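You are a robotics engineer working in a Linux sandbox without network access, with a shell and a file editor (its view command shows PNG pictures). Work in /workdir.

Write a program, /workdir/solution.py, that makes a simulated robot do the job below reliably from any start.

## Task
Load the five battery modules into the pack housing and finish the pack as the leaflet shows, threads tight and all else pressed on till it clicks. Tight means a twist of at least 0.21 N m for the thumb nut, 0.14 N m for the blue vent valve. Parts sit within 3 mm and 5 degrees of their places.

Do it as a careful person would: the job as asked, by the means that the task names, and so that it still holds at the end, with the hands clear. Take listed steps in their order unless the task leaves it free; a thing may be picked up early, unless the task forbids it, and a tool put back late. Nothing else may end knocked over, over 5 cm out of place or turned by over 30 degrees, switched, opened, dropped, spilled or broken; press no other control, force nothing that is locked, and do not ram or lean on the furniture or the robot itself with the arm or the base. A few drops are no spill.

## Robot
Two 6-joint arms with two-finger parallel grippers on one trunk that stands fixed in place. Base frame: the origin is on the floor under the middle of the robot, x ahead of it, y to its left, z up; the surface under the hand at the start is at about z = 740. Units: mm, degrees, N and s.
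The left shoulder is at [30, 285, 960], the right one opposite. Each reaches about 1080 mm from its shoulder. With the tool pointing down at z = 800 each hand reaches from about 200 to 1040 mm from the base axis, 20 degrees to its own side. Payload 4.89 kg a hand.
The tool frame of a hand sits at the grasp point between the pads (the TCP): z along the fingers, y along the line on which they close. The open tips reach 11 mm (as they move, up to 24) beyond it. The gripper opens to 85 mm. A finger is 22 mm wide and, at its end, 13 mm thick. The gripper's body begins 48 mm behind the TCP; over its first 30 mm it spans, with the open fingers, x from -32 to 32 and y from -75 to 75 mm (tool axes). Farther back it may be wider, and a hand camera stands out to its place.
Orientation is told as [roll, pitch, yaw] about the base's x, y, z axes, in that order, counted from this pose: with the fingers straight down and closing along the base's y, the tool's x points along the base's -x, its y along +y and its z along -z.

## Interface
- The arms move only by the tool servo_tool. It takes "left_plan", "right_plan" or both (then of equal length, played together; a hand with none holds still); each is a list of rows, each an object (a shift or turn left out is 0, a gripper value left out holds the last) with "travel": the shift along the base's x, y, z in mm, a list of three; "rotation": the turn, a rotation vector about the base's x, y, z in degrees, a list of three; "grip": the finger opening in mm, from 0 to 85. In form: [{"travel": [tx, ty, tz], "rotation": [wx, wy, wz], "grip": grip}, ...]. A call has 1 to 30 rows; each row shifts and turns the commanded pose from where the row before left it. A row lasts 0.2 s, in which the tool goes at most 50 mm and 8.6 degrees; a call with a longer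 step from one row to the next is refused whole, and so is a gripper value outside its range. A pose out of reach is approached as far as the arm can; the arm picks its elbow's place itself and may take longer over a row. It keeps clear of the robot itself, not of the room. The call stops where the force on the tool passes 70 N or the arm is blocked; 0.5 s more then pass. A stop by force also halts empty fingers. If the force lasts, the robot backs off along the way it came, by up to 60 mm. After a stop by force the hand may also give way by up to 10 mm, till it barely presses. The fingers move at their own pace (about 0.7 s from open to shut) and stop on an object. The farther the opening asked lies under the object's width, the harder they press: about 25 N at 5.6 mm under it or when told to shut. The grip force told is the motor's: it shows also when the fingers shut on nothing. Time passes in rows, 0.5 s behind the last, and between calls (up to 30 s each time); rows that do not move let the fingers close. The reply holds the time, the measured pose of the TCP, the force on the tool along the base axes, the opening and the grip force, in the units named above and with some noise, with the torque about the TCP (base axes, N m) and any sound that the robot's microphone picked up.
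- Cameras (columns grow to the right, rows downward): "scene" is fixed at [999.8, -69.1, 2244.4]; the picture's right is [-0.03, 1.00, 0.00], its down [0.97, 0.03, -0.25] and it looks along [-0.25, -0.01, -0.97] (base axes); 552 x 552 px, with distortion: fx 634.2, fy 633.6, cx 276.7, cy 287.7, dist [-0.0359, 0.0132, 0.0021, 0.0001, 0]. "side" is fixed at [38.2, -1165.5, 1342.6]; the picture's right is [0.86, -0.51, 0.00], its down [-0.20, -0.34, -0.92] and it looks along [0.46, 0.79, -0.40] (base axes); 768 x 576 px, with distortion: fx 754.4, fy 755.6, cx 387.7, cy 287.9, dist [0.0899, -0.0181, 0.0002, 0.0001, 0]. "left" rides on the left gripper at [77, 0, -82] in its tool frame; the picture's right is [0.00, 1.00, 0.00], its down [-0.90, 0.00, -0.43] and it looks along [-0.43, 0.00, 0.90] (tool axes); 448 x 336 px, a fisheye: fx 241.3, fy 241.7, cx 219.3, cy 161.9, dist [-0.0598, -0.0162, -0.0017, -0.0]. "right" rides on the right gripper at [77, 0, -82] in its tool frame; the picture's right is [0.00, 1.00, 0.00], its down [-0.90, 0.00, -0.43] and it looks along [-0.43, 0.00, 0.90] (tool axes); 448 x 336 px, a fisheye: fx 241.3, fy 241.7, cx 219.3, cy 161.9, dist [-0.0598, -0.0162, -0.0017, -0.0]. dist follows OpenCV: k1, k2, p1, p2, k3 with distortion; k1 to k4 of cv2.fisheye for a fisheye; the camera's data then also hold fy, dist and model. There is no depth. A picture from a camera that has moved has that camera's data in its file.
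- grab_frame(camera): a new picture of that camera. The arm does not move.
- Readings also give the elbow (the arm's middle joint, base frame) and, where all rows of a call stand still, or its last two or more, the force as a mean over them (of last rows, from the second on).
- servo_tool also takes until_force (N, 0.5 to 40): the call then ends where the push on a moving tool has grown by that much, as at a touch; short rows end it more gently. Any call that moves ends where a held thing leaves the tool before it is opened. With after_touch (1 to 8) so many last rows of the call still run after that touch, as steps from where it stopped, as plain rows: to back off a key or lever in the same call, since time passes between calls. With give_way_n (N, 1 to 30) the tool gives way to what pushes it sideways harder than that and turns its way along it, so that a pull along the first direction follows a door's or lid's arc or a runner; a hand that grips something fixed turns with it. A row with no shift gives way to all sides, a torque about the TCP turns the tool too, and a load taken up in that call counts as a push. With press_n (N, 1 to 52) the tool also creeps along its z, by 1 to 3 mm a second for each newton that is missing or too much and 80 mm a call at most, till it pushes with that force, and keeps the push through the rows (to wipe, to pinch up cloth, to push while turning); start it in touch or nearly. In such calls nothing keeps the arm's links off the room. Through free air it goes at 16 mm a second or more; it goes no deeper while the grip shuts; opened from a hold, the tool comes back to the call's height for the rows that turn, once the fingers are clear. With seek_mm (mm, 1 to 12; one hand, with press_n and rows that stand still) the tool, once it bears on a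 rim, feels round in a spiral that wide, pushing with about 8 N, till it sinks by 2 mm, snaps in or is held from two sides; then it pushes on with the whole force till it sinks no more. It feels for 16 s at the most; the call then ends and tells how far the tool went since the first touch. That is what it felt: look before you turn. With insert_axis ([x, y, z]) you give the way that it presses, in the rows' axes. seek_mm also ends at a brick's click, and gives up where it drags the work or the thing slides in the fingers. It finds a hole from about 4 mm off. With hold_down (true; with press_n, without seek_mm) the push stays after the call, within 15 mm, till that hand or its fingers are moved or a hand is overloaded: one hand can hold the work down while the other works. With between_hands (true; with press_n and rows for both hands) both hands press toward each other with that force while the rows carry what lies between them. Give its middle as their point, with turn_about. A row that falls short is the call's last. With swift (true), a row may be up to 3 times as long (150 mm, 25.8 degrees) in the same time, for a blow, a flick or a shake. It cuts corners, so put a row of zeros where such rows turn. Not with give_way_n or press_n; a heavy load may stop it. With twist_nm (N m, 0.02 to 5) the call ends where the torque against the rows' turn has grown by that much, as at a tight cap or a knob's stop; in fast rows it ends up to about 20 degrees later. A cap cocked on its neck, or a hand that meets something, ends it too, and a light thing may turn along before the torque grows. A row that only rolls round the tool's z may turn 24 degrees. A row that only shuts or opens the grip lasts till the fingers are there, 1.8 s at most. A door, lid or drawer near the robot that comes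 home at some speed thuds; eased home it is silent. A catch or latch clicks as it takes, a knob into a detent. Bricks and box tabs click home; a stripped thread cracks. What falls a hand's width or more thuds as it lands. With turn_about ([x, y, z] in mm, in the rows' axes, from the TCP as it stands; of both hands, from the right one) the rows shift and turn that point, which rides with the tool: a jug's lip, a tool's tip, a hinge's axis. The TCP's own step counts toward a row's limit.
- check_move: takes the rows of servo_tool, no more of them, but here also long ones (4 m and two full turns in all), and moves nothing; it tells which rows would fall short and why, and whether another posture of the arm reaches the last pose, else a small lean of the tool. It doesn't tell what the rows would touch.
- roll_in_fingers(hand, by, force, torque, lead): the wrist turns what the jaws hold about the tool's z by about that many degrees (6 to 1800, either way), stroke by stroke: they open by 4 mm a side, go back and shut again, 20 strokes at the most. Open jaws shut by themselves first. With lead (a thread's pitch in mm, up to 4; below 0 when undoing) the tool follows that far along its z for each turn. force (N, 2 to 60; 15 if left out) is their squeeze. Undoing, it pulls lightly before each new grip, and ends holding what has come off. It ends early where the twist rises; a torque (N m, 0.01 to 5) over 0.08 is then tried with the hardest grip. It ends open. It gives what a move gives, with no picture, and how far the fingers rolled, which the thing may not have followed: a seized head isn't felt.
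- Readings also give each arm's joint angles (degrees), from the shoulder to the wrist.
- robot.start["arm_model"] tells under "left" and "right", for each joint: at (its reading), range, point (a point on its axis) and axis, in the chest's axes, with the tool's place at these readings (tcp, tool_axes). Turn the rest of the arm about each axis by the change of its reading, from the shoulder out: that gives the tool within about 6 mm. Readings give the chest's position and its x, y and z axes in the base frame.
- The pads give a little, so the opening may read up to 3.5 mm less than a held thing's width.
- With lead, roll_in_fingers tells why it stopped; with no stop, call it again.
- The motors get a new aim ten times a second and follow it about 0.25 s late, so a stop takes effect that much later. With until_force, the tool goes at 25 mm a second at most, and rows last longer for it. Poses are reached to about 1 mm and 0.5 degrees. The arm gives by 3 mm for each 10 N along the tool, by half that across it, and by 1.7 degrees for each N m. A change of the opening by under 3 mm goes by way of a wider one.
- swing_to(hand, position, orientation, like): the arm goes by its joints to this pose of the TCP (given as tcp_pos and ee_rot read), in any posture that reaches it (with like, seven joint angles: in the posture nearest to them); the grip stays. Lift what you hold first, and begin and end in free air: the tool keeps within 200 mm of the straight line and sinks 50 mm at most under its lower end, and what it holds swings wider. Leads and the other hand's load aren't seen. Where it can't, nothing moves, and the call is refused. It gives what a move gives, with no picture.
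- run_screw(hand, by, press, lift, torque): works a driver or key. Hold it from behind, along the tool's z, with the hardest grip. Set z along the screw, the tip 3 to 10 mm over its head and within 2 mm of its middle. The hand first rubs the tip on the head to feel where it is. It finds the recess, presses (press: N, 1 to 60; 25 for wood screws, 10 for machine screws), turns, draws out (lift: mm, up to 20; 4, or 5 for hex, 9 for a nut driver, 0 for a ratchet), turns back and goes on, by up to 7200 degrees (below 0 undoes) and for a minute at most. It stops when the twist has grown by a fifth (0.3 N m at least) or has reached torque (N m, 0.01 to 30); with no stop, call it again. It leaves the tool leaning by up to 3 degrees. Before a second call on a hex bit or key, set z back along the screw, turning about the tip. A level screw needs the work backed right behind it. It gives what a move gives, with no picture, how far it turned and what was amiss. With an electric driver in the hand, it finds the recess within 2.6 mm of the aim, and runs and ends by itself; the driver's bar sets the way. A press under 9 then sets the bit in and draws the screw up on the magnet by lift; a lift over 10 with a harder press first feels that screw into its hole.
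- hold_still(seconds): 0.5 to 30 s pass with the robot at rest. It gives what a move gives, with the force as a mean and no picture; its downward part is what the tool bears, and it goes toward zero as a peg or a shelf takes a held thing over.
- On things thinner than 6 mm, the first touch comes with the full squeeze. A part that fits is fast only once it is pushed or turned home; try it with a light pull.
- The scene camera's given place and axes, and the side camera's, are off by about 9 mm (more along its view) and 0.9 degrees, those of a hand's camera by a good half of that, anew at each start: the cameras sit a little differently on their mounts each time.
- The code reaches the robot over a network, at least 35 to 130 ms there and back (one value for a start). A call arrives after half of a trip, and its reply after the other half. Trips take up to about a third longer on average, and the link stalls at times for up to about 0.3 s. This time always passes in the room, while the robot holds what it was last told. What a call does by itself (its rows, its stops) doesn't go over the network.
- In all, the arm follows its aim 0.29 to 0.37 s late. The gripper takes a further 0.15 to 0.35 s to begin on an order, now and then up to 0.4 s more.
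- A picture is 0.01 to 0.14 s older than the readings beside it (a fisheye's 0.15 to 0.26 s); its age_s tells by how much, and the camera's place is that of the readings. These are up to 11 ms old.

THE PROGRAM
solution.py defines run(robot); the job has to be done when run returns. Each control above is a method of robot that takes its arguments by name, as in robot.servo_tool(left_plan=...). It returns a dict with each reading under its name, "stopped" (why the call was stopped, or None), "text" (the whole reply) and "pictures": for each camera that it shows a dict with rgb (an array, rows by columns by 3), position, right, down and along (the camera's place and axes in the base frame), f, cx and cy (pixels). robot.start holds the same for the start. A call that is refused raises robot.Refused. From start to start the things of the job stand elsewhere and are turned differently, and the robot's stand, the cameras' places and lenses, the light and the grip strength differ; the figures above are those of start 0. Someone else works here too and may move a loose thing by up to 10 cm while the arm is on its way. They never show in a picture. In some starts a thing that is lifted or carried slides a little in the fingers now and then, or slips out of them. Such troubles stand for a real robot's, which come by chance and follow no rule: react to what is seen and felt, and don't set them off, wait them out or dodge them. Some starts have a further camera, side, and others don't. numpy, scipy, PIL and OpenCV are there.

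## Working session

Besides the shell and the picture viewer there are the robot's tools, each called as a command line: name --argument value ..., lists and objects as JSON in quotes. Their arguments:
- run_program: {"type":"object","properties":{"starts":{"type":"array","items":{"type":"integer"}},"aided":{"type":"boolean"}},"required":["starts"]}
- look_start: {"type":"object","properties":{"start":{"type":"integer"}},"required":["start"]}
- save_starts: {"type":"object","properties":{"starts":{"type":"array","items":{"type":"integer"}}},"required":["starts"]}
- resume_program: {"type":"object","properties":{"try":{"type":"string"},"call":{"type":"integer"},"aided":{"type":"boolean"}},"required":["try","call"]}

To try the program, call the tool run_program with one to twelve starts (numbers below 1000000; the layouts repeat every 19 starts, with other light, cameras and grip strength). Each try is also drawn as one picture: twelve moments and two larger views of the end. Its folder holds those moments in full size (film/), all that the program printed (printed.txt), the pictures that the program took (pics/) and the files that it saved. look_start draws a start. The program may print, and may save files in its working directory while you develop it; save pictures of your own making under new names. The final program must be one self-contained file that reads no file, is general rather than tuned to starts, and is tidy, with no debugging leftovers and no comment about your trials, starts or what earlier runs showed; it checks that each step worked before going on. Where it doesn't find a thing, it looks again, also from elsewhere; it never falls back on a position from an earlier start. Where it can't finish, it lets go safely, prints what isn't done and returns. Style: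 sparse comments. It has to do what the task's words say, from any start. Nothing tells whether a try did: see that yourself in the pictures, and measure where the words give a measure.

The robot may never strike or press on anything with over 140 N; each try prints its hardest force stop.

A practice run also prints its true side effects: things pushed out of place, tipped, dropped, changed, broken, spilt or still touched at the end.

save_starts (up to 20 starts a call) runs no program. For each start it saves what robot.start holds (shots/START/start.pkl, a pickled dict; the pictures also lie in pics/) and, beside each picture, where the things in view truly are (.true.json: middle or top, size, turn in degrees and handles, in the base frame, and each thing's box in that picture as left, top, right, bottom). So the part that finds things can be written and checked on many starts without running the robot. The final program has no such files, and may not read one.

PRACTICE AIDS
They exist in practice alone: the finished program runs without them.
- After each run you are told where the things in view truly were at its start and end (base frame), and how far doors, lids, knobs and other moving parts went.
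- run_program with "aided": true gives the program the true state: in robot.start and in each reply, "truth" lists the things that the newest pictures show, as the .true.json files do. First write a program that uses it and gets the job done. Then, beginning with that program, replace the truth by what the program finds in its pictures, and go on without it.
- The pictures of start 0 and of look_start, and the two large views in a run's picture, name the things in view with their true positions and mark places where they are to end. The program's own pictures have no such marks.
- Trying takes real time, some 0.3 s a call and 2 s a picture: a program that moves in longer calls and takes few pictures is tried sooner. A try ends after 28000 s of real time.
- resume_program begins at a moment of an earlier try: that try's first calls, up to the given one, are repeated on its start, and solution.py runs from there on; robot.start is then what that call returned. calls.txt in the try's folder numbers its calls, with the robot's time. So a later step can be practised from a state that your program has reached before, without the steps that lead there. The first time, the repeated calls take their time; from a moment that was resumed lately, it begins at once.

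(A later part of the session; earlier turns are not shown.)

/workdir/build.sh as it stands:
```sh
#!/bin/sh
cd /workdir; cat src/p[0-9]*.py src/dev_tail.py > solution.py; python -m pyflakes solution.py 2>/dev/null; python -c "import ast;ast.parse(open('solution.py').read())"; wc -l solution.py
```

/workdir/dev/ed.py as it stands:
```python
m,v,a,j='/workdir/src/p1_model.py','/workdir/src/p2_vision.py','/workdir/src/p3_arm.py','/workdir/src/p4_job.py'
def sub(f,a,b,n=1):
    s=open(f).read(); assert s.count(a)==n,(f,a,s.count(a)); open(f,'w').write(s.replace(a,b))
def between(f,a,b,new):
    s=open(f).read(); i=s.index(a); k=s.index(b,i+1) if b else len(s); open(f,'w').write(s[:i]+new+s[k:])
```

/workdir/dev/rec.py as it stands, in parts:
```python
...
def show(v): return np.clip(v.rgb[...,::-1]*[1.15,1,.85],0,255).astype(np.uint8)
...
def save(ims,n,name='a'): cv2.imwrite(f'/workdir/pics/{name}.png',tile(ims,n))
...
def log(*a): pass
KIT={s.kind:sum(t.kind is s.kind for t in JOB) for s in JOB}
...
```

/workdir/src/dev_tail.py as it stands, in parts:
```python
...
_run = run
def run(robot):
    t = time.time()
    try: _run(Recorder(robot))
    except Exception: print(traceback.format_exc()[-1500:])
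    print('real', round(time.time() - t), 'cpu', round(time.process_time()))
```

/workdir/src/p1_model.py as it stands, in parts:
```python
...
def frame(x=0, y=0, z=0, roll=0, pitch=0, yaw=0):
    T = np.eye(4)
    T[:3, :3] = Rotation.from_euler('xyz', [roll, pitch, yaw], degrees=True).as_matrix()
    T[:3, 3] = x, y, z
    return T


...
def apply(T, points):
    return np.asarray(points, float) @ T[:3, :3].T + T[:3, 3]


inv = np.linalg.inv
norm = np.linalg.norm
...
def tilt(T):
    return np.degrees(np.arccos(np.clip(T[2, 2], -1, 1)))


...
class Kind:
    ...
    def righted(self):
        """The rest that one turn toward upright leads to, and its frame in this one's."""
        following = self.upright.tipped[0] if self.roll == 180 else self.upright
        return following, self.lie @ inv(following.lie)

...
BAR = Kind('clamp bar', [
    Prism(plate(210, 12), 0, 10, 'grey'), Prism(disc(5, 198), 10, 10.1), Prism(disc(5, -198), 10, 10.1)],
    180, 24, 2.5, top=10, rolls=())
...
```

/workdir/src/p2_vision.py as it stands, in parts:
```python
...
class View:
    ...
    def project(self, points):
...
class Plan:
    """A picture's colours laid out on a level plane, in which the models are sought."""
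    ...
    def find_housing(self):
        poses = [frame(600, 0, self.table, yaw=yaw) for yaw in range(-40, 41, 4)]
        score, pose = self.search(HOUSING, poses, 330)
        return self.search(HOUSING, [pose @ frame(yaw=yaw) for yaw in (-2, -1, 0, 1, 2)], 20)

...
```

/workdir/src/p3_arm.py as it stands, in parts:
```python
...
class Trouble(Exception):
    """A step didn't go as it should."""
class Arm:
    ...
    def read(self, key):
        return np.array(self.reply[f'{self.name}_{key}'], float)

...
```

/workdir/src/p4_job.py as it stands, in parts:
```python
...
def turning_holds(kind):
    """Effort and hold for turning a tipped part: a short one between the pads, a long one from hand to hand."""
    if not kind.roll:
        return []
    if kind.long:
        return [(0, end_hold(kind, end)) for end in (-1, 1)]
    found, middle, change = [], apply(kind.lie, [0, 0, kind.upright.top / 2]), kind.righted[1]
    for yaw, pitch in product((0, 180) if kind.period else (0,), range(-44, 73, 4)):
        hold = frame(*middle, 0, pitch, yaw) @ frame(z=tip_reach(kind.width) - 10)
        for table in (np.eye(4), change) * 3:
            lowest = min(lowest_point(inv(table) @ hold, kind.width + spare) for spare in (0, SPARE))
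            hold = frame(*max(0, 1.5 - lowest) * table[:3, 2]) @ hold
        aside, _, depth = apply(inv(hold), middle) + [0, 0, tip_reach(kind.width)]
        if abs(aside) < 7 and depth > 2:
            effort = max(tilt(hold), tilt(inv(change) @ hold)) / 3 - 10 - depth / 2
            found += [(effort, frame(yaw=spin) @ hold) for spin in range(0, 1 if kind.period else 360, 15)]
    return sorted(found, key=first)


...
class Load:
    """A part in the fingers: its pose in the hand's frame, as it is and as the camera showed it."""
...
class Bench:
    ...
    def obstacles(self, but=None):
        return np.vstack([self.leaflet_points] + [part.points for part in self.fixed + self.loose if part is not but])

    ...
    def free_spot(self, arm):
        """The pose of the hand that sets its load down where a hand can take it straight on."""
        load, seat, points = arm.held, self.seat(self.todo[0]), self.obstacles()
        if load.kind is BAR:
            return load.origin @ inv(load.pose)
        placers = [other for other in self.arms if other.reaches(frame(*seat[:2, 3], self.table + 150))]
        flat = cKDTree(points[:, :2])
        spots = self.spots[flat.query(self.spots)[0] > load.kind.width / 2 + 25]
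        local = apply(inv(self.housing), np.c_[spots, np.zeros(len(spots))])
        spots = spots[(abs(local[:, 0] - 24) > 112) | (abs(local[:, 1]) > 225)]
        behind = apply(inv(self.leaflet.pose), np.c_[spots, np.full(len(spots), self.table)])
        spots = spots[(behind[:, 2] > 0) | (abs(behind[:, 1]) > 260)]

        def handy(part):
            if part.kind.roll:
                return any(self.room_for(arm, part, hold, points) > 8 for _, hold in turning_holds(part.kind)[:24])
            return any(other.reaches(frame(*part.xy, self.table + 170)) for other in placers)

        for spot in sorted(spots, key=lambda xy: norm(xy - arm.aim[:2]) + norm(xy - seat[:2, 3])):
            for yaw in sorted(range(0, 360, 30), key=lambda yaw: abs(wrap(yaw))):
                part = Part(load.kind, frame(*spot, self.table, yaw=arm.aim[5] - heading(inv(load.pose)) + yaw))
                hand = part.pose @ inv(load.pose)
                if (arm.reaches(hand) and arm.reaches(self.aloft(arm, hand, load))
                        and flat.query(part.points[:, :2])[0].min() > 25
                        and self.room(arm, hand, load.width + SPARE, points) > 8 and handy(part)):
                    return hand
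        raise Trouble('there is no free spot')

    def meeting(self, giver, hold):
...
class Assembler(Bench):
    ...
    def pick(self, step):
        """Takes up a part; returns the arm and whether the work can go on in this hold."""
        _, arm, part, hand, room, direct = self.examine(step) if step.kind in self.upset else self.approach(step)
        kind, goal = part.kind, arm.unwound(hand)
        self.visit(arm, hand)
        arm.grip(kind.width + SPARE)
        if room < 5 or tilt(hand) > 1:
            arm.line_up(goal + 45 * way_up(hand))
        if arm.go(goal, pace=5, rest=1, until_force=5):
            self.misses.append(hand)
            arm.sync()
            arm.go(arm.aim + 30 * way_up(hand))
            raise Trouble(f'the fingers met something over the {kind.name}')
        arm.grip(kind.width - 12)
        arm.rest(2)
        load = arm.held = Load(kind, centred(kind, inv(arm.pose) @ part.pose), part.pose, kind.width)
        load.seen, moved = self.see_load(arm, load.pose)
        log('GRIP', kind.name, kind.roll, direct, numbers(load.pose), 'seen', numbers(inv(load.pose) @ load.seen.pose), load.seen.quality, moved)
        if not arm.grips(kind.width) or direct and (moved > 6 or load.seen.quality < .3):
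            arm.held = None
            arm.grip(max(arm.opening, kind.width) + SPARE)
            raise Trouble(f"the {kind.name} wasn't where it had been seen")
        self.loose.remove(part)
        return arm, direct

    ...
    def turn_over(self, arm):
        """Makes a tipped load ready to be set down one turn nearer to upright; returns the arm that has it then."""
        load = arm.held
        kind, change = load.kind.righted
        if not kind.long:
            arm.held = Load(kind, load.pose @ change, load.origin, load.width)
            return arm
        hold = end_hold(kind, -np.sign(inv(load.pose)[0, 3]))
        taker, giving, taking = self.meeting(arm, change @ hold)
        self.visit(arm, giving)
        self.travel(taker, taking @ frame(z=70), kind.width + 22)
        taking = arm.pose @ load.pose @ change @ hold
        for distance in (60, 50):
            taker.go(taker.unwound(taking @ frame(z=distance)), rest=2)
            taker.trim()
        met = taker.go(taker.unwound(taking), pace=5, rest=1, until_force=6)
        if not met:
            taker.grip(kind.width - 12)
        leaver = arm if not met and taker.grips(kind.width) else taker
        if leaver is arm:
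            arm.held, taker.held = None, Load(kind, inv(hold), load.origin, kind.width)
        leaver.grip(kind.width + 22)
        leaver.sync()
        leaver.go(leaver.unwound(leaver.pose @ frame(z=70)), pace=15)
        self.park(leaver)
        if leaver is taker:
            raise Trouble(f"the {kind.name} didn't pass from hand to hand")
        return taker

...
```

```bash
cd /workdir/dev; python - <<'E'
from ed import *
sub(j,"""            found += [(effort, frame(yaw=spin) @ hold) for spin in range(0, 1 if kind.period else 360, 15)]
    return sorted(found, key=first)""","""            found += [(effort, frame(yaw=spin) @ hold) for spin in range(0, 1 if kind.period else 360, 15)]
    found.sort(key=first)
    return [(effort, hold) for effort, hold in found if effort < found[0][0] + 3.5]""")
sub(j,"""        \"\"\"The pose of the hand that sets its load down where a hand can take it straight on.\"\"\"
        load, seat, points = arm.held, self.seat(self.todo[0]), self.obstacles()
        if load.kind is BAR:
            return load.origin @ inv(load.pose)
""","""        \"\"\"The pose of the hand that sets its load down where a hand can take it straight on, else where it was.\"\"\"
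        load, seat, points = arm.held, self.seat(self.todo[0]), self.obstacles()
""")
sub(j,"""        for spot in sorted(spots, key=lambda xy: norm(xy - arm.aim[:2]) + norm(xy - seat[:2, 3])):
""","""        spots = sorted(spots, key=lambda xy: norm(xy - arm.aim[:2]) + norm(xy - seat[:2, 3]))
        for spot in spots if load.kind is not BAR else ():
""")
sub(j,"""        raise Trouble('there is no free spot')
""","""        return load.origin @ inv(load.pose)
""")
sub(j,"Load(kind, load.pose @ change, load.origin, load.width)","Load(kind, load.pose @ change, load.origin @ change, load.width)")
sub(j,"direct and (moved > 6 or load.seen.quality < .3):","direct and (moved > 6 or load.seen.quality < (.1 if kind.roll else .3)):")
sub(j,"""def run(robot):
    assembler = Assembler(robot)
""","""def run(robot):
    assembler = Assembler(robot)
""")
E
python - <<'E'
from rec import *
for k in KIT:
    for r in k.tipped:
        if not r.long: print(k.name,r.roll,sorted({(round(tilt(x)),round(tilt(inv(r.righted[1])@x))) for e,x in turning_holds(r)}))
E
cd ..; ./build.sh; rm -rf src_v024; cp -r src src_v024; df -h /workdir | tail -1; du -sh runs
```

```text
thumb nut 90 [(32, 58), (36, 54), (40, 50), (44, 46), (48, 42), (52, 38), (56, 34)]
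thumb nut 180 [(48, 42), (48, 44), (48, 50), (48, 58), (48, 68), (48, 79), (48, 90), (48, 101), (48, 112), (48, 122), (48, 130), (48, 136), (48, 138), (52, 38), (52, 40), (52, 47), (52, 56), (52, 67), (52, 78), (52, 90), (52, 102), (52, 113), (52, 124), (52, 133), (52, 140), (52, 142), (56, 34), (56, 37), (56, 44), (56, 54), (56, 66), (56, 78), (56, 90), (56, 102), (56, 114), (56, 126), (56, 136), (56, 143), (56, 146), (60, 30), (60, 33), (60, 41), (60, 52), (60, 64), (60, 77), (60, 90), (60, 103), (60, 116), (60, 128), (60, 139), (60, 147), (60, 150)]
red pole cover 90 [(36, 54), (40, 50), (44, 46), (48, 42), (52, 38), (56, 34)]
red pole cover 180 [(48, 42), (48, 44), (48, 50), (48, 58), (48, 68), (48, 79), (48, 90), (48, 101), (48, 112), (48, 122), (48, 130), (48, 136), (48, 138), (52, 38), (52, 40), (52, 47), (52, 56), (52, 67), (52, 78), (52, 90), (52, 102), (52, 113), (52, 124), (52, 133), (52, 140), (52, 142), (56, 34), (56, 37), (56, 44), (56, 54), (56, 66), (56, 78), (56, 90), (56, 102), (56, 114), (56, 126), (56, 136), (56, 143), (56, 146), (60, 30), (60, 33), (60, 41), (60, 52), (60, 64), (60, 77), (60, 90), (60, 103), (60, 116), (60, 128), (60, 139), (60, 147), (60, 150)]
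black pole cover 90 [(36, 54), (40, 50), (44, 46), (48, 42), (52, 38), (56, 34)]
black pole cover 180 [(48, 42), (48, 44), (48, 50), (48, 58), (48, 68), (48, 79), (48, 90), (48, 101), (48, 112), (48, 122), (48, 130), (48, 136), (48, 138), (52, 38), (52, 40), (52, 47), (52, 56), (52, 67), (52, 78), (52, 90), (52, 102), (52, 113), (52, 124), (52, 133), (52, 140), (52, 142), (56, 34), (56, 37), (56, 44), (56, 54), (56, 66), (56, 78), (56, 90), (56, 102), (56, 114), (56, 126), (56, 136), (56, 143), (56, 146), (60, 30), (60, 33), (60, 41), (60, 52), (60, 64), (60, 77), (60, 90), (60, 103), (60, 116), (60, 128), (60, 139), (60, 147), (60, 150)]
coolant cap 90 [(36, 54), (40, 50), (44, 46), (48, 42), (52, 38), (56, 34)]
coolant cap 180 [(48, 42), (48, 44), (48, 50), (48, 58), (48, 68), (48, 79), (48, 90), (48, 101), (48, 112), (48, 122), (48, 130), (48, 136), (48, 138), (52, 38), (52, 40), (52, 47), (52, 56), (52, 67), (52, 78), (52, 90), (52, 102), (52, 113), (52, 124), (52, 133), (52, 140), (52, 142), (56, 34), (56, 37), (56, 44), (56, 54), (56, 66), (56, 78), (56, 90), (56, 102), (56, 114), (56, 126), (56, 136), (56, 143), (56, 146), (60, 30), (60, 33), (60, 41), (60, 52), (60, 64), (60, 77), (60, 90), (60, 103), (60, 116), (60, 128), (60, 139), (60, 147), (60, 150)]
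vent valve 90 [(32, 58), (36, 54), (40, 50), (44, 46), (48, 42), (52, 38), (56, 34)]
vent valve 180 [(48, 42), (48, 44), (48, 50), (48, 58), (48, 68), (48, 79), (48, 90), (48, 101), (48, 112), (48, 122), (48, 130), (48, 136), (48, 138), (52, 38), (52, 40), (52, 47), (52, 56), (52, 67), (52, 78), (52, 90), (52, 102), (52, 113), (52, 124), (52, 133), (52, 140), (52, 142), (56, 34), (56, 37), (56, 44), (56, 54), (56, 66), (56, 78), (56, 90), (56, 102), (56, 114), (56, 126), (56, 136), (56, 143), (56, 146), (60, 30), (60, 33), (60, 41), (60, 52), (60, 64), (60, 77), (60, 90), (60, 103), (60, 116), (60, 128), (60, 139), (60, 147), (60, 150)]
controller 90 [(32, 58), (36, 54), (40, 50), (44, 46), (48, 42), (52, 38), (56, 34), (60, 30)]
controller -90 [(32, 58), (36, 54), (40, 50), (44, 46), (48, 42), (52, 38), (56, 34), (60, 30)]
controller 180 [(36, 54), (40, 50), (44, 46), (48, 42), (52, 38), (56, 34)]
service plug 71 [(28, 43), (32, 39), (36, 35), (40, 31), (44, 27)]
service plug 111 [(36, 75), (40, 71), (44, 67), (64, 47), (68, 43), (72, 39)]
1588 solution.py
/dev/vda        252G  2.3G   79G   3% /
815M	runs
```

run_program --starts '[20,21,22,23,25,26,27,28,29,30,31,32]' --aided true

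```text
start 20: the program ran to its end; ended at 1362 s after 824 calls; force stops 0; side effects: none; picture: runs/024_start20/film.png
truly, at the start (base frame, mm): small battery module middle [525.0, 408.0, 766.0], turned -8.0 degrees; small battery module middle [723.0, 404.0, 766.0], turned 8.0 degrees; small battery module middle [629.0, 379.0, 766.0], turned -3.0 degrees; small battery module middle [482.0, -289.0, 766.0], turned -20.0 degrees; small battery module middle [597.0, -278.0, 766.0], turned 8.0 degrees; black clamp bar middle [714.0, 80.0, 757.0], turned -88.0 degrees; thumb nut middle [776.0, 200.0, 749.0], turned 65.0 degrees; thumb nut middle [773.0, 144.0, 749.0], turned -174.0 degrees; orange busbar link middle [712.0, -201.0, 750.0], turned -175.0 degrees; orange busbar link middle [723.0, -290.0, 750.0], turned -114.0 degrees; orange busbar link middle [898.0, -252.0, 750.0], turned -3.0 degrees; orange busbar link middle [866.0, -170.0, 750.0], turned -10.0 degrees; red pole cover middle [777.0, 87.0, 751.0], turned -147.0 degrees; black pole cover middle [787.0, -36.0, 751.0], turned -112.0 degrees; yellow coolant cap middle [891.0, 346.0, 751.0], turned -78.0 degrees; yellow coolant cap middle [825.0, 400.0, 751.0], turned 177.0 degrees
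truly, at the end (base frame, mm): small battery module middle [535.0, -74.0, 788.0], turned -90.0 degrees; small battery module middle [535.0, 214.0, 788.0], turned -90.0 degrees; small battery module middle [535.0, 142.0, 788.0], turned 90.0 degrees; small battery module middle [536.0, -2.0, 788.0], turned 90.0 degrees; small battery module middle [535.0, 70.0, 788.0], turned -90.0 degrees; black clamp bar middle [534.0, 71.0, 807.0], turned -90.0 degrees; thumb nut middle [535.0, 268.0, 821.0], turned 15.0 degrees; thumb nut middle [535.0, -128.0, 821.0], turned 150.0 degrees; orange busbar link middle [490.0, -38.0, 813.0], turned -90.0 degrees; orange busbar link middle [580.0, 34.0, 813.0], turned -90.0 degrees; orange busbar link middle [490.0, 106.0, 813.0], turned -90.0 degrees; orange busbar link middle [580.0, 178.0, 813.0], turned -90.0 degrees; red pole cover middle [490.0, 214.0, 814.0], turned -87.0 degrees; black pole cover middle [580.0, -74.0, 814.0], turned -111.0 degrees; yellow coolant cap middle [634.0, -55.0, 795.0], turned -94.0 degrees; yellow coolant cap middle [634.0, -112.0, 794.0], turned 178.0 degrees
The pack is done.
real 2537 cpu 54

start 21: the program ran to its end; ended at 1424 s after 888 calls; force stops 0; side effects: none; picture: runs/024_start21/film.png
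truly, at the start (base frame, mm): small battery module middle [479.0, 313.0, 766.0], turned -17.0 degrees; small battery module middle [614.0, 317.0, 766.0], turned -150.0 degrees; small battery module middle [723.0, 376.0, 766.0], turned -9.0 degrees; small battery module middle [503.0, -345.0, 766.0], turned -176.0 degrees; small battery module middle [598.0, -364.0, 766.0], turned 4.0 degrees; black clamp bar middle [710.0, -30.0, 757.0], turned -90.0 degrees; thumb nut middle [825.0, 37.0, 749.0], turned -119.0 degrees; thumb nut middle [900.0, 184.0, 749.0], turned 77.0 degrees; orange busbar link middle [722.0, -307.0, 750.0], turned -161.0 degrees; orange busbar link middle [444.0, -425.0, 750.0], turned -87.0 degrees; orange busbar link middle [723.0, -449.0, 750.0], turned 106.0 degrees; orange busbar link middle [783.0, -194.0, 750.0], turned 114.0 degrees; red pole cover middle [828.0, -101.0, 751.0], turned -35.0 degrees; black pole cover middle [766.0, 38.0, 751.0], turned 27.0 degrees; yellow coolant cap middle [848.0, 141.0, 751.0], turned -20.0 degrees; yellow coolant cap middle [836.0, 231.0, 751.0], turned 103.0 degrees
truly, at the end (base frame, mm): small battery module middle [535.0, -102.0, 788.0], turned 90.0 degrees; small battery module middle [534.0, -30.0, 788.0], turned -90.0 degrees; small battery module middle [535.0, 42.0, 788.0], turned 90.0 degrees; small battery module middle [535.0, 114.0, 788.0], turned -90.0 degrees; small battery module middle [534.0, -174.0, 788.0], turned -90.0 degrees; black clamp bar middle [535.0, -30.0, 807.0], turned -90.0 degrees; thumb nut middle [535.0, 168.0, 821.0], turned 151.0 degrees; thumb nut middle [535.0, -228.0, 821.0], turned -2.0 degrees; orange busbar link middle [490.0, 6.0, 813.0], turned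 -90.0 degrees; orange busbar link middle [490.0, -138.0, 813.0], turned -90.0 degrees; orange busbar link middle [580.0, 78.0, 813.0], turned 90.0 degrees; orange busbar link middle [580.0, -66.0, 813.0], turned 90.0 degrees; red pole cover middle [490.0, 114.0, 814.0], turned -34.0 degrees; black pole cover middle [580.0, -174.0, 814.0], turned 27.0 degrees; yellow coolant cap middle [634.0, -155.0, 795.0], turned -20.0 degrees; yellow coolant cap middle [634.0, -212.0, 794.0], turned 105.0 degrees
Trying again: the thumb nut wasn't where it had been seen.
The pack is done.
real 2823 cpu 72

start 22: the program ran to its end; ended at 1522 s after 924 calls; force stops 0; side effects: none; picture: runs/024_start22/film.png
truly, at the start (base frame, mm): small battery module middle [511.0, 564.0, 766.0], turned -4.0 degrees; small battery module middle [642.0, 438.0, 766.0], turned -13.0 degrees; small battery module middle [808.0, 428.0, 766.0], turned 85.0 degrees; small battery module middle [499.0, -188.0, 766.0], turned -172.0 degrees; small battery module middle [587.0, -331.0, 766.0], turned -180.0 degrees; black clamp bar middle [760.0, 120.0, 757.0], turned -90.0 degrees; thumb nut middle [826.0, 138.0, 749.0], turned 39.0 degrees; thumb nut middle [873.0, -48.0, 749.0], turned 79.0 degrees; orange busbar link middle [785.0, -400.0, 750.0], turned -17.0 degrees; orange busbar link middle [626.0, -161.0, 750.0], turned 125.0 degrees; orange busbar link middle [870.0, -202.0, 750.0], turned -176.0 degrees; orange busbar link middle [812.0, 16.0, 750.0], turned -90.0 degrees; red pole cover middle [851.0, 368.0, 751.0], turned 178.0 degrees; black pole cover middle [841.0, -118.0, 751.0], turned 118.0 degrees; yellow coolant cap middle [882.0, 155.0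, 751.0], turned 112.0 degrees; yellow coolant cap middle [701.0, 578.0, 751.0], turned -176.0 degrees
truly, at the end (base frame, mm): small battery module middle [585.0, -24.0, 788.0], turned -90.0 degrees; small battery module middle [586.0, 120.0, 788.0], turned -90.0 degrees; small battery module middle [585.0, 192.0, 788.0], turned 90.0 degrees; small battery module middle [585.0, 48.0, 788.0], turned 90.0 degrees; small battery module middle [585.0, 264.0, 788.0], turned -90.0 degrees; black clamp bar middle [585.0, 120.0, 807.0], turned -90.0 degrees; thumb nut middle [585.0, -78.0, 821.0], turned 13.0 degrees; thumb nut middle [585.0, 318.0, 821.0], turned 10.0 degrees; orange busbar link middle [630.0, 84.0, 813.0], turned -90.0 degrees; orange busbar link middle [540.0, 12.0, 813.0], turned 90.0 degrees; orange busbar link middle [540.0, 156.0, 813.0], turned -90.0 degrees; orange busbar link middle [630.0, 228.0, 813.0], turned -90.0 degrees; red pole cover middle [540.0, 264.0, 814.0], turned 179.0 degrees; black pole cover middle [630.0, -24.0, 814.0], turned 117.0 degrees; yellow coolant cap middle [684.0, -5.0, 794.0], turned 112.0 degrees; yellow coolant cap middle [684.0, -62.0, 795.0], turned -176.0 degrees
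Trying again: the module wasn't where it had been seen.
The pack is done.
real 2826 cpu 87

start 23: the simulator could not run this start; take another

start 25: the program ran to its end; ended at 1741 s after 1037 calls; force stops 0; side effects: none; picture: runs/024_start25/film.png
truly, at the start (base frame, mm): small battery module middle [436.0, 275.0, 766.0], turned 88.0 degrees; small battery module middle [461.0, 416.0, 766.0], turned 160.0 degrees; small battery module middle [600.0, 359.0, 766.0], turned 178.0 degrees; small battery module middle [512.0, -386.0, 766.0], turned 86.0 degrees; small battery module middle [535.0, -298.0, 766.0], turned 79.0 degrees; black clamp bar middle [670.0, 12.0, 757.0], turned -91.0 degrees; thumb nut middle [699.0, 298.0, 749.0], turned 40.0 degrees; thumb nut middle [751.0, -15.0, 749.0], turned -57.0 degrees; orange busbar link middle [815.0, -399.0, 750.0], turned 51.0 degrees; orange busbar link middle [692.0, -445.0, 750.0], turned 43.0 degrees; orange busbar link middle [827.0, -282.0, 750.0], turned 42.0 degrees; orange busbar link middle [744.0, -192.0, 750.0], turned -88.0 degrees; red pole cover middle [741.0, 74.0, 751.0], turned 168.0 degrees; black pole cover middle [763.0, -95.0, 751.0], turned 9.0 degrees; yellow coolant cap middle [768.0, 348.0, 751.0], turned -63.0 degrees; yellow coolant cap middle [725.0, 143.0, 751.0], turned -19.0 degrees
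truly, at the end (base frame, mm): small battery module middle [485.0, 20.0, 788.0], turned -90.0 degrees; small battery module middle [485.0, 93.0, 788.0], turned 90.0 degrees; small battery module middle [485.0, 164.0, 788.0], turned -90.0 degrees; small battery module middle [485.0, -124.0, 788.0], turned -90.0 degrees; small battery module middle [484.0, -52.0, 788.0], turned 90.0 degrees; black clamp bar middle [484.0, 20.0, 807.0], turned -90.0 degrees; thumb nut middle [485.0, 218.0, 821.0], turned -81.0 degrees; thumb nut middle [485.0, -178.0, 821.0], turned -88.0 degrees; orange busbar link middle [530.0, 128.0, 813.0], turned 90.0 degrees; orange busbar link middle [440.0, -88.0, 813.0], turned 90.0 degrees; orange busbar link middle [440.0, 56.0, 813.0], turned 90.0 degrees; orange busbar link middle [530.0, -16.0, 813.0], turned -90.0 degrees; red pole cover middle [440.0, 164.0, 814.0], turned 107.0 degrees; black pole cover middle [530.0, -124.0, 814.0], turned -5.0 degrees; yellow coolant cap middle [584.0, -105.0, 795.0], turned -62.0 degrees; yellow coolant cap middle [584.0, -162.0, 795.0], turned -19.0 degrees
Trying again: the module wasn't where it had been seen.
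Trying again: the fingers met something over the module.
Trying again: the controller slid in the fingers.
The pack is done.
real 3232 cpu 179

start 26: the program ran to its end; ended at 1913 s after 1147 calls; force stops 0; side effects: none; picture: runs/024_start26/film.png
truly, at the start (base frame, mm): small battery module middle [517.0, 350.0, 766.0], turned -13.0 degrees; small battery module middle [624.0, 328.0, 766.0], turned 7.0 degrees; small battery module middle [813.0, 505.0, 766.0], turned 23.0 degrees; small battery module middle [699.0, -399.0, 766.0], turned 87.0 degrees; small battery module middle [877.0, -287.0, 766.0], turned -83.0 degrees; black clamp bar middle [770.0, -18.0, 757.0], turned -95.0 degrees; thumb nut middle [811.0, 291.0, 749.0], turned 172.0 degrees; thumb nut middle [860.0, 119.0, 749.0], turned -129.0 degrees; orange busbar link middle [608.0, -295.0, 750.0], turned 135.0 degrees; orange busbar link middle [819.0, -450.0, 750.0], turned -84.0 degrees; orange busbar link middle [569.0, -403.0, 750.0], turned -87.0 degrees; orange busbar link middle [885.0, -35.0, 750.0], turned -106.0 degrees; red pole cover middle [750.0, 300.0, 751.0], turned 150.0 degrees; black pole cover middle [696.0, 278.0, 751.0], turned 19.0 degrees; yellow coolant cap middle [877.0, 353.0, 751.0], turned -98.0 degrees; yellow coolant cap middle [861.0, 263.0, 751.0], turned 146.0 degrees
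truly, at the end (base frame, mm): small battery module middle [584.0, 164.0, 788.0], turned -90.0 degrees; small battery module middle [585.0, -124.0, 788.0], turned -90.0 degrees; small battery module middle [585.0, 93.0, 788.0], turned 90.0 degrees; small battery module middle [586.0, -52.0, 788.0], turned 90.0 degrees; small battery module middle [585.0, 21.0, 788.0], turned -90.0 degrees; black clamp bar middle [584.0, 19.0, 807.0], turned -90.0 degrees; thumb nut middle [585.0, 218.0, 821.0], turned 82.0 degrees; thumb nut middle [585.0, -178.0, 821.0], turned -145.0 degrees; orange busbar link middle [630.0, 128.0, 813.0], turned 90.0 degrees; orange busbar link middle [630.0, -16.0, 813.0], turned -90.0 degrees; orange busbar link middle [540.0, -88.0, 813.0], turned -90.0 degrees; orange busbar link middle [540.0, 56.0, 813.0], turned -90.0 degrees; red pole cover middle [540.0, 164.0, 814.0], turned 100.0 degrees; black pole cover middle [630.0, -124.0, 814.0], turned -26.0 degrees; yellow coolant cap middle [684.0, -105.0, 794.0], turned -128.0 degrees; yellow coolant cap middle [684.0, -162.0, 794.0], turned 173.0 degrees
Trying again: the fingers met something over the module.
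Trying again: stopped in row 1 (right hand): the held thing left the tool; the commanded pose is now the measured one.
The pack is done.
real 3492 cpu 203

start 27: the program ran to its end; ended at 1554 s after 925 calls; force stops 0; side effects: none; picture: runs/024_start27/film.png
truly, at the start (base frame, mm): small battery module middle [645.0, 407.0, 766.0], turned -175.0 degrees; small battery module middle [634.0, 231.0, 766.0], turned 29.0 degrees; small battery module middle [745.0, 215.0, 766.0], turned -176.0 degrees; small battery module middle [583.0, -434.0, 766.0], turned -2.0 degrees; small battery module middle [698.0, -399.0, 766.0], turned -65.0 degrees; black clamp bar middle [808.0, -77.0, 757.0], turned -92.0 degrees; thumb nut middle [862.0, 99.0, 749.0], turned -147.0 degrees; thumb nut middle [1032.0, -264.0, 749.0], turned 112.0 degrees; orange busbar link middle [950.0, -301.0, 750.0], turned -134.0 degrees; orange busbar link middle [846.0, -472.0, 750.0], turned 154.0 degrees; orange busbar link middle [978.0, -519.0, 750.0], turned 75.0 degrees; orange busbar link middle [699.0, -617.0, 750.0], turned 166.0 degrees; red pole cover middle [887.0, 219.0, 751.0], turned -11.0 degrees; black pole cover middle [819.0, -381.0, 751.0], turned 96.0 degrees; yellow coolant cap middle [882.0, 157.0, 751.0], turned 165.0 degrees; yellow coolant cap middle [869.0, 326.0, 751.0], turned 124.0 degrees
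truly, at the end (base frame, mm): small battery module middle [635.0, -8.0, 788.0], turned 90.0 degrees; small battery module middle [635.0, -224.0, 788.0], turned -90.0 degrees; small battery module middle [635.0, 64.0, 788.0], turned -90.0 degrees; small battery module middle [635.0, -151.0, 788.0], turned 90.0 degrees; small battery module middle [636.0, -80.0, 788.0], turned -90.0 degrees; black clamp bar middle [635.0, -79.0, 807.0], turned -90.0 degrees; thumb nut middle [635.0, -278.0, 821.0], turned -173.0 degrees; thumb nut middle [635.0, 118.0, 821.0], turned 110.0 degrees; orange busbar link middle [590.0, -188.0, 813.0], turned -90.0 degrees; orange busbar link middle [680.0, -116.0, 813.0], turned 90.0 degrees; orange busbar link middle [680.0, 28.0, 813.0], turned 90.0 degrees; orange busbar link middle [590.0, -44.0, 813.0], turned 90.0 degrees; red pole cover middle [590.0, 64.0, 814.0], turned -11.0 degrees; black pole cover middle [680.0, -224.0, 814.0], turned 97.0 degrees; yellow coolant cap middle [734.0, -205.0, 794.0], turned -120.0 degrees; yellow coolant cap middle [734.0, -261.0, 795.0], turned -129.0 degrees
The pack is done.
real 2767 cpu 73

start 28: the program ran to its end; ended at 1909 s after 1144 calls; force stops 0; side effects: none; picture: runs/024_start28/film.png
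truly, at the start (base frame, mm): small battery module middle [485.0, 263.0, 766.0], turned -152.0 degrees; small battery module middle [576.0, 299.0, 766.0], turned 0.0 degrees; small battery module middle [659.0, 330.0, 766.0], turned -165.0 degrees; small battery module middle [474.0, -371.0, 766.0], turned 1.0 degrees; small battery module middle [548.0, -366.0, 766.0], turned -1.0 degrees; black clamp bar middle [712.0, -20.0, 757.0], turned -89.0 degrees; thumb nut middle [752.0, 269.0, 749.0], turned 167.0 degrees; thumb nut middle [779.0, -38.0, 749.0], turned 155.0 degrees; orange busbar link middle [433.0, -203.0, 750.0], turned 101.0 degrees; orange busbar link middle [603.0, -492.0, 750.0], turned 21.0 degrees; orange busbar link middle [796.0, -306.0, 750.0], turned 86.0 degrees; orange busbar link middle [632.0, -338.0, 750.0], turned -51.0 degrees; red pole cover middle [678.0, 449.0, 751.0], turned 68.0 degrees; black pole cover middle [783.0, -182.0, 751.0], turned 168.0 degrees; yellow coolant cap middle [801.0, 201.0, 751.0], turned -50.0 degrees; yellow coolant cap middle [775.0, 19.0, 751.0], turned 61.0 degrees
truly, at the end (base frame, mm): small battery module middle [535.0, -174.0, 788.0], turned -90.0 degrees; small battery module middle [535.0, 114.0, 788.0], turned -90.0 degrees; small battery module middle [535.0, -102.0, 788.0], turned 90.0 degrees; small battery module middle [535.0, -30.0, 788.0], turned -90.0 degrees; small battery module middle [534.0, 42.0, 788.0], turned 90.0 degrees; black clamp bar middle [536.0, -30.0, 807.0], turned -90.0 degrees; thumb nut middle [535.0, 168.0, 821.0], turned 93.0 degrees; thumb nut middle [535.0, -228.0, 821.0], turned 138.0 degrees; orange busbar link middle [580.0, 78.0, 813.0], turned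 90.0 degrees; orange busbar link middle [490.0, -138.0, 813.0], turned 90.0 degrees; orange busbar link middle [490.0, 6.0, 813.0], turned 90.0 degrees; orange busbar link middle [580.0, -66.0, 813.0], turned -90.0 degrees; red pole cover middle [490.0, 114.0, 814.0], turned 69.0 degrees; black pole cover middle [580.0, -174.0, 814.0], turned -123.0 degrees; yellow coolant cap middle [634.0, -155.0, 795.0], turned -49.0 degrees; yellow coolant cap middle [634.0, -212.0, 794.0], turned 66.0 degrees
Trying again: stopped in row 1 (right hand): the held thing left the tool; the commanded pose is now the measured one.
Trying again: stopped in row 4 (left hand): the held thing left the tool; the commanded pose is now the measured one.
Trying again: the module slid in the fingers.
Trying again: the module slid in the fingers.
Trying again: stopped in row 2 (right hand): the held thing left the tool; the commanded pose is now the measured one.
Trying again: stopped in row 1 (left hand): the held thing left the tool; the commanded pose is now the measured one.
The pack is done.
real 3494 cpu 246

start 29: the program ran to its end; ended at 1392 s after 861 calls; force stops 0; side effects: none; picture: runs/024_start29/film.png
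truly, at the start (base frame, mm): small battery module middle [428.0, 329.0, 766.0], turned -29.0 degrees; small battery module middle [522.0, 322.0, 766.0], turned 1.0 degrees; small battery module middle [633.0, 352.0, 766.0], turned 180.0 degrees; small battery module middle [451.0, -413.0, 766.0], turned -120.0 degrees; small battery module middle [779.0, -417.0, 766.0], turned -32.0 degrees; black clamp bar middle [666.0, -50.0, 757.0], turned -88.0 degrees; thumb nut middle [741.0, 215.0, 749.0], turned 41.0 degrees; thumb nut middle [783.0, -288.0, 749.0], turned -155.0 degrees; orange busbar link middle [543.0, -425.0, 750.0], turned 91.0 degrees; orange busbar link middle [639.0, -343.0, 750.0], turned -4.0 degrees; orange busbar link middle [724.0, -547.0, 750.0], turned 9.0 degrees; orange busbar link middle [719.0, -230.0, 750.0], turned -95.0 degrees; red pole cover middle [726.0, -140.0, 751.0], turned -91.0 degrees; black pole cover middle [765.0, -70.0, 751.0], turned -8.0 degrees; yellow coolant cap middle [840.0, 263.0, 751.0], turned -122.0 degrees; yellow coolant cap middle [456.0, 216.0, 751.0], turned -140.0 degrees
truly, at the end (base frame, mm): small battery module middle [485.0, -102.0, 788.0], turned 90.0 degrees; small battery module middle [485.0, -174.0, 788.0], turned -90.0 degrees; small battery module middle [485.0, 41.0, 788.0], turned 90.0 degrees; small battery module middle [485.0, 114.0, 788.0], turned -90.0 degrees; small battery module middle [485.0, -30.0, 788.0], turned -90.0 degrees; black clamp bar middle [485.0, -30.0, 807.0], turned -90.0 degrees; thumb nut middle [485.0, 168.0, 821.0], turned -19.0 degrees; thumb nut middle [485.0, -228.0, 821.0], turned 175.0 degrees; orange busbar link middle [530.0, -66.0, 813.0],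 turned 90.0 degrees; orange busbar link middle [440.0, 6.0, 813.0], turned -90.0 degrees; orange busbar link middle [530.0, 78.0, 813.0], turned 90.0 degrees; orange busbar link middle [440.0, -138.0, 813.0], turned -90.0 degrees; red pole cover middle [440.0, 114.0, 814.0], turned 0.0 degrees; black pole cover middle [530.0, -174.0, 814.0], turned -7.0 degrees; yellow coolant cap middle [584.0, -212.0, 794.0], turned -121.0 degrees; yellow coolant cap middle [584.0, -155.0, 794.0], turned 174.0 degrees
The pack is done.
real 2771 cpu 67

start 30: the program ran to its end; ended at 1612 s after 961 calls; force stops 0; side effects: none; picture: runs/024_start30/film.png
truly, at the start (base frame, mm): small battery module middle [432.0, 366.0, 766.0], turned 177.0 degrees; small battery module middle [519.0, 410.0, 766.0], turned 173.0 degrees; small battery module middle [600.0, 394.0, 766.0], turned -3.0 degrees; small battery module middle [553.0, -351.0, 766.0], turned -9.0 degrees; small battery module middle [664.0, -317.0, 766.0], turned -91.0 degrees; black clamp bar middle [660.0, 20.0, 757.0], turned -90.0 degrees; thumb nut middle [717.0, 70.0, 749.0], turned -89.0 degrees; thumb nut middle [781.0, -102.0, 749.0], turned -61.0 degrees; orange busbar link middle [451.0, -317.0, 750.0], turned 44.0 degrees; orange busbar link middle [757.0, -486.0, 750.0], turned -160.0 degrees; orange busbar link middle [694.0, -399.0, 750.0], turned 155.0 degrees; orange busbar link middle [772.0, -286.0, 750.0], turned 93.0 degrees; red pole cover middle [713.0, 193.0, 751.0], turned 115.0 degrees; black pole cover middle [739.0, -47.0, 751.0], turned -133.0 degrees; yellow coolant cap middle [771.0, 16.0, 751.0], turned -172.0 degrees; yellow coolant cap middle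 [773.0, 281.0, 751.0], turned -136.0 degrees
truly, at the end (base frame, mm): small battery module middle [485.0, -124.0, 788.0], turned -90.0 degrees; small battery module middle [485.0, 20.0, 788.0], turned -90.0 degrees; small battery module middle [485.0, 164.0, 788.0], turned -90.0 degrees; small battery module middle [485.0, 93.0, 788.0], turned 90.0 degrees; small battery module middle [485.0, -52.0, 788.0], turned 90.0 degrees; black clamp bar middle [484.0, 21.0, 807.0], turned -90.0 degrees; thumb nut middle [485.0, -178.0, 821.0], turned -98.0 degrees; thumb nut middle [485.0, 218.0, 821.0], turned -172.0 degrees; orange busbar link middle [440.0, -88.0, 813.0], turned 90.0 degrees; orange busbar link middle [530.0, 128.0, 813.0], turned -90.0 degrees; orange busbar link middle [530.0, -16.0, 813.0], turned 90.0 degrees; orange busbar link middle [440.0, 56.0, 813.0], turned 90.0 degrees; red pole cover middle [440.0, 164.0, 814.0], turned 175.0 degrees; black pole cover middle [530.0, -124.0, 814.0], turned -135.0 degrees; yellow coolant cap middle [584.0, -162.0, 794.0], turned -172.0 degrees; yellow coolant cap middle [584.0, -105.0, 794.0], turned -138.0 degrees
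Trying again: the link wasn't where it had been seen.
Trying again: the service plug sticks on its way in.
The pack is done.
real 3202 cpu 114

start 31: the program ran to its end; ended at 1470 s after 931 calls; force stops 0; side effects: none; picture: runs/024_start31/film.png
truly, at the start (base frame, mm): small battery module middle [577.0, 407.0, 766.0], turned 2.0 degrees; small battery module middle [670.0, 441.0, 766.0], turned -13.0 degrees; small battery module middle [764.0, 415.0, 766.0], turned 3.0 degrees; small battery module middle [564.0, -269.0, 766.0], turned 5.0 degrees; small battery module middle [714.0, -307.0, 766.0], turned 14.0 degrees; black clamp bar middle [810.0, 70.0, 757.0], turned -90.0 degrees; thumb nut middle [866.0, 98.0, 749.0], turned -100.0 degrees; thumb nut middle [882.0, -26.0, 749.0], turned -43.0 degrees; orange busbar link middle [660.0, -190.0, 750.0], turned -24.0 degrees; orange busbar link middle [817.0, -235.0, 750.0], turned -127.0 degrees; orange busbar link middle [1022.0, -190.0, 750.0], turned -53.0 degrees; orange busbar link middle [870.0, -116.0, 750.0], turned -89.0 degrees; red pole cover middle [869.0, 48.0, 751.0], turned -90.0 degrees; black pole cover middle [870.0, 177.0, 751.0], turned -64.0 degrees; yellow coolant cap middle [873.0, 306.0, 751.0], turned 178.0 degrees; yellow coolant cap middle [948.0, 392.0, 751.0], turned -21.0 degrees
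truly, at the end (base frame, mm): small battery module middle [635.0, 71.0, 788.0], turned -90.0 degrees; small battery module middle [635.0, 143.0, 788.0], turned 90.0 degrees; small battery module middle [635.0, 214.0, 788.0], turned -90.0 degrees; small battery module middle [635.0, -2.0, 788.0], turned 90.0 degrees; small battery module middle [635.0, -74.0, 788.0], turned -90.0 degrees; black clamp bar middle [635.0, 71.0, 807.0], turned -90.0 degrees; thumb nut middle [635.0, -128.0, 821.0], turned -126.0 degrees; thumb nut middle [635.0, 268.0, 821.0], turned -93.0 degrees; orange busbar link middle [590.0, 106.0, 813.0], turned -90.0 degrees; orange busbar link middle [590.0, -38.0, 813.0], turned -90.0 degrees; orange busbar link middle [680.0, 178.0, 813.0], turned 90.0 degrees; orange busbar link middle [680.0, 34.0, 813.0], turned -90.0 degrees; red pole cover middle [590.0, 214.0, 814.0], turned -90.0 degrees; black pole cover middle [680.0, -74.0, 814.0], turned -65.0 degrees; yellow coolant cap middle [734.0, -112.0, 794.0], turned 179.0 degrees; yellow coolant cap middle [734.0, -55.0, 794.0], turned -20.0 degrees
Trying again: the controller slid in the fingers.
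The pack is done.
real 2800 cpu 71

start 32: the program ran to its end; ended at 1700 s after 1032 calls; force stops 0; side effects: none; picture: runs/024_start32/film.png
truly, at the start (base frame, mm): small battery module middle [562.0, 322.0, 766.0], turned -169.0 degrees; small battery module middle [677.0, 330.0, 766.0], turned 167.0 degrees; small battery module middle [794.0, 293.0, 766.0], turned -5.0 degrees; small battery module middle [585.0, -341.0, 766.0], turned 19.0 degrees; small battery module middle [715.0, -420.0, 766.0], turned 113.0 degrees; black clamp bar middle [807.0, -36.0, 757.0], turned -91.0 degrees; thumb nut middle [880.0, 100.0, 749.0], turned -171.0 degrees; thumb nut middle [867.0, 47.0, 749.0], turned -124.0 degrees; orange busbar link middle [586.0, -480.0, 750.0], turned 36.0 degrees; orange busbar link middle [738.0, -538.0, 750.0], turned 141.0 degrees; orange busbar link middle [847.0, -512.0, 750.0], turned 55.0 degrees; orange busbar link middle [899.0, -176.0, 750.0], turned 107.0 degrees; red pole cover middle [990.0, 195.0, 751.0], turned 129.0 degrees; black pole cover middle [755.0, -336.0, 751.0], turned -76.0 degrees; yellow coolant cap middle [919.0, -86.0, 751.0], turned 163.0 degrees; yellow coolant cap middle [1010.0, 277.0, 751.0], turned 17.0 degrees
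truly, at the end (base frame, mm): small battery module middle [634.0, -30.0, 788.0], turned -90.0 degrees; small battery module middle [635.0, 43.0, 788.0], turned 90.0 degrees; small battery module middle [635.0, 114.0, 788.0], turned -90.0 degrees; small battery module middle [635.0, -174.0, 788.0], turned -90.0 degrees; small battery module middle [635.0, -101.0, 788.0], turned 90.0 degrees; black clamp bar middle [635.0, -29.0, 807.0], turned -90.0 degrees; thumb nut middle [635.0, 168.0, 821.0], turned 137.0 degrees; thumb nut middle [635.0, -228.0, 821.0], turned -170.0 degrees; orange busbar link middle [590.0, -138.0, 813.0], turned 90.0 degrees; orange busbar link middle [680.0, 78.0, 813.0], turned 90.0 degrees; orange busbar link middle [590.0, 6.0, 813.0], turned 90.0 degrees; orange busbar link middle [680.0, -66.0, 813.0], turned 90.0 degrees; red pole cover middle [590.0, 114.0, 814.0], turned 116.0 degrees; black pole cover middle [680.0, -174.0, 814.0], turned -75.0 degrees; yellow coolant cap middle [734.0, -212.0, 794.0], turned 164.0 degrees; yellow coolant cap middle [734.0, -155.0, 795.0], turned -19.0 degrees
Trying again: stopped in row 5 (left hand): the held thing left the tool; the commanded pose is now the measured one.
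The pack is done.
real 3310 cpu 82
```

```bash
cd /workdir; for d in runs/024_*; do [ -f $d/log.txt ] || continue; echo "$d snaps $(grep -c 'snap' $d/log.txt) sounds: $(grep -o 'heard[^|]*' $d/log.txt | cut -c1-28 | sed 's/[0-9.]//g' | sort | uniq -c | tr -s ' ' | tr '\n' ';')"; done; python - <<'E'
import glob,re
for d in sorted(glob.glob('/workdir/runs/024_*/log.txt')):
    L=open(d).read().split('\n')
    T=[(l.split()[1][:3],max(eval(l[l.index('['):]))) for l in L if l.startswith('TIGHT')]
    P={}
    for l in L:
        if l.startswith('PRESS'): P.setdefault(' '.join(l.split()[1:-2]),[]).append(float(l.split()[-2]))
    print(d[-15:-8],T,{k[-5:]:P[k][-1] for k in ('vent valve','controller','service plug')})
E
cd dev; python - <<'E'
from rec import *
ims=[]
for d in sorted(glob.glob('/workdir/runs/024_*')):
    f=sorted(glob.glob(d+'/v*.pkl'))
    if not f: continue
    v=load(d,len(f)-1); s,H=Plan(v).find_housing()
    u=v.project(apply(H,[[24,0,50]]))[0]
    ims.append(cv2.warpAffine(show(v),np.array([[2.1,0,(105-u[0])*2.1],[0,2.1,(55-u[1])*2.1]]),(441,231),flags=cv2.INTER_CUBIC))
save(ims,3)
E
```

```text
runs/024_start20 snaps 10 sounds:  9 heard: snap; 1 heard: snap ;
runs/024_start21 snaps 10 sounds:  8 heard: snap; 2 heard: snap ;
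runs/024_start22 snaps 10 sounds:  9 heard: snap; 1 heard: snap ;
runs/024_start25 snaps 10 sounds:  10 heard: snap;
runs/024_start26 snaps 11 sounds:  1 heard: pop; 7 heard: snap; 4 heard: snap ;
runs/024_start27 snaps 10 sounds:  9 heard: snap; 1 heard: snap ;
runs/024_start28 snaps 10 sounds:  8 heard: snap; 2 heard: snap ;
runs/024_start29 snaps 10 sounds:  8 heard: snap; 2 heard: snap ;
runs/024_start30 snaps 10 sounds:  7 heard: snap; 3 heard: snap ;
runs/024_start31 snaps 10 sounds:  9 heard: snap; 1 heard: snap ;
runs/024_start32 snaps 10 sounds:  8 heard: snap; 2 heard: snap ;
start20 [('thu', 0.32), ('thu', 0.34), ('thu', 0.44), ('ven', 0.74)] {'valve': -0.03, 'oller': -0.23, ' plug': -0.23}
start21 [('thu', 0.36), ('thu', 0.3), ('thu', 0.4), ('ven', 0.25)] {'valve': -0.11, 'oller': -0.41, ' plug': -0.31}
start22 [('thu', 0.33), ('thu', 0.32), ('thu', 0.33), ('ven', 0.26)] {'valve': -0.02, 'oller': -0.22, ' plug': -0.12}
start25 [('thu', 0.35), ('thu', 0.31), ('thu', 0.45), ('ven', 0.28)] {'valve': -0.45, 'oller': -0.65, ' plug': -0.65}
start26 [('thu', 0.33), ('thu', 0.31), ('thu', 0.36), ('ven', 0.41)] {'valve': -0.15, 'oller': -0.25, ' plug': -0.15}
start27 [('thu', 0.31), ('thu', 0.35), ('thu', 0.38), ('ven', 0.24)] {'valve': 0.06, 'oller': 0.16, ' plug': 0.06}
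start28 [('thu', 0.36), ('thu', 0.31), ('thu', 0.45), ('ven', 0.5)] {'valve': -0.34, 'oller': -0.44, ' plug': -0.44}
start29 [('thu', 0.34), ('thu', 0.34), ('thu', 0.39), ('ven', 0.25)] {'valve': 0.04, 'oller': -0.26, ' plug': -0.26}
start30 [('thu', 0.38), ('thu', 0.31), ('thu', 0.49), ('ven', 0.26)] {'valve': -0.26, 'oller': -0.56, ' plug': -0.56}
start31 [('thu', 0.35), ('thu', 0.35), ('thu', 0.39), ('ven', 0.25)] {'valve': -0.22, 'oller': -0.32, ' plug': -0.22}
start32 [('thu', 0.31), ('thu', 0.32), ('thu', 0.42), ('ven', 0.28)] {'valve': -0.34, 'oller': -0.24, ' plug': -0.24}
```

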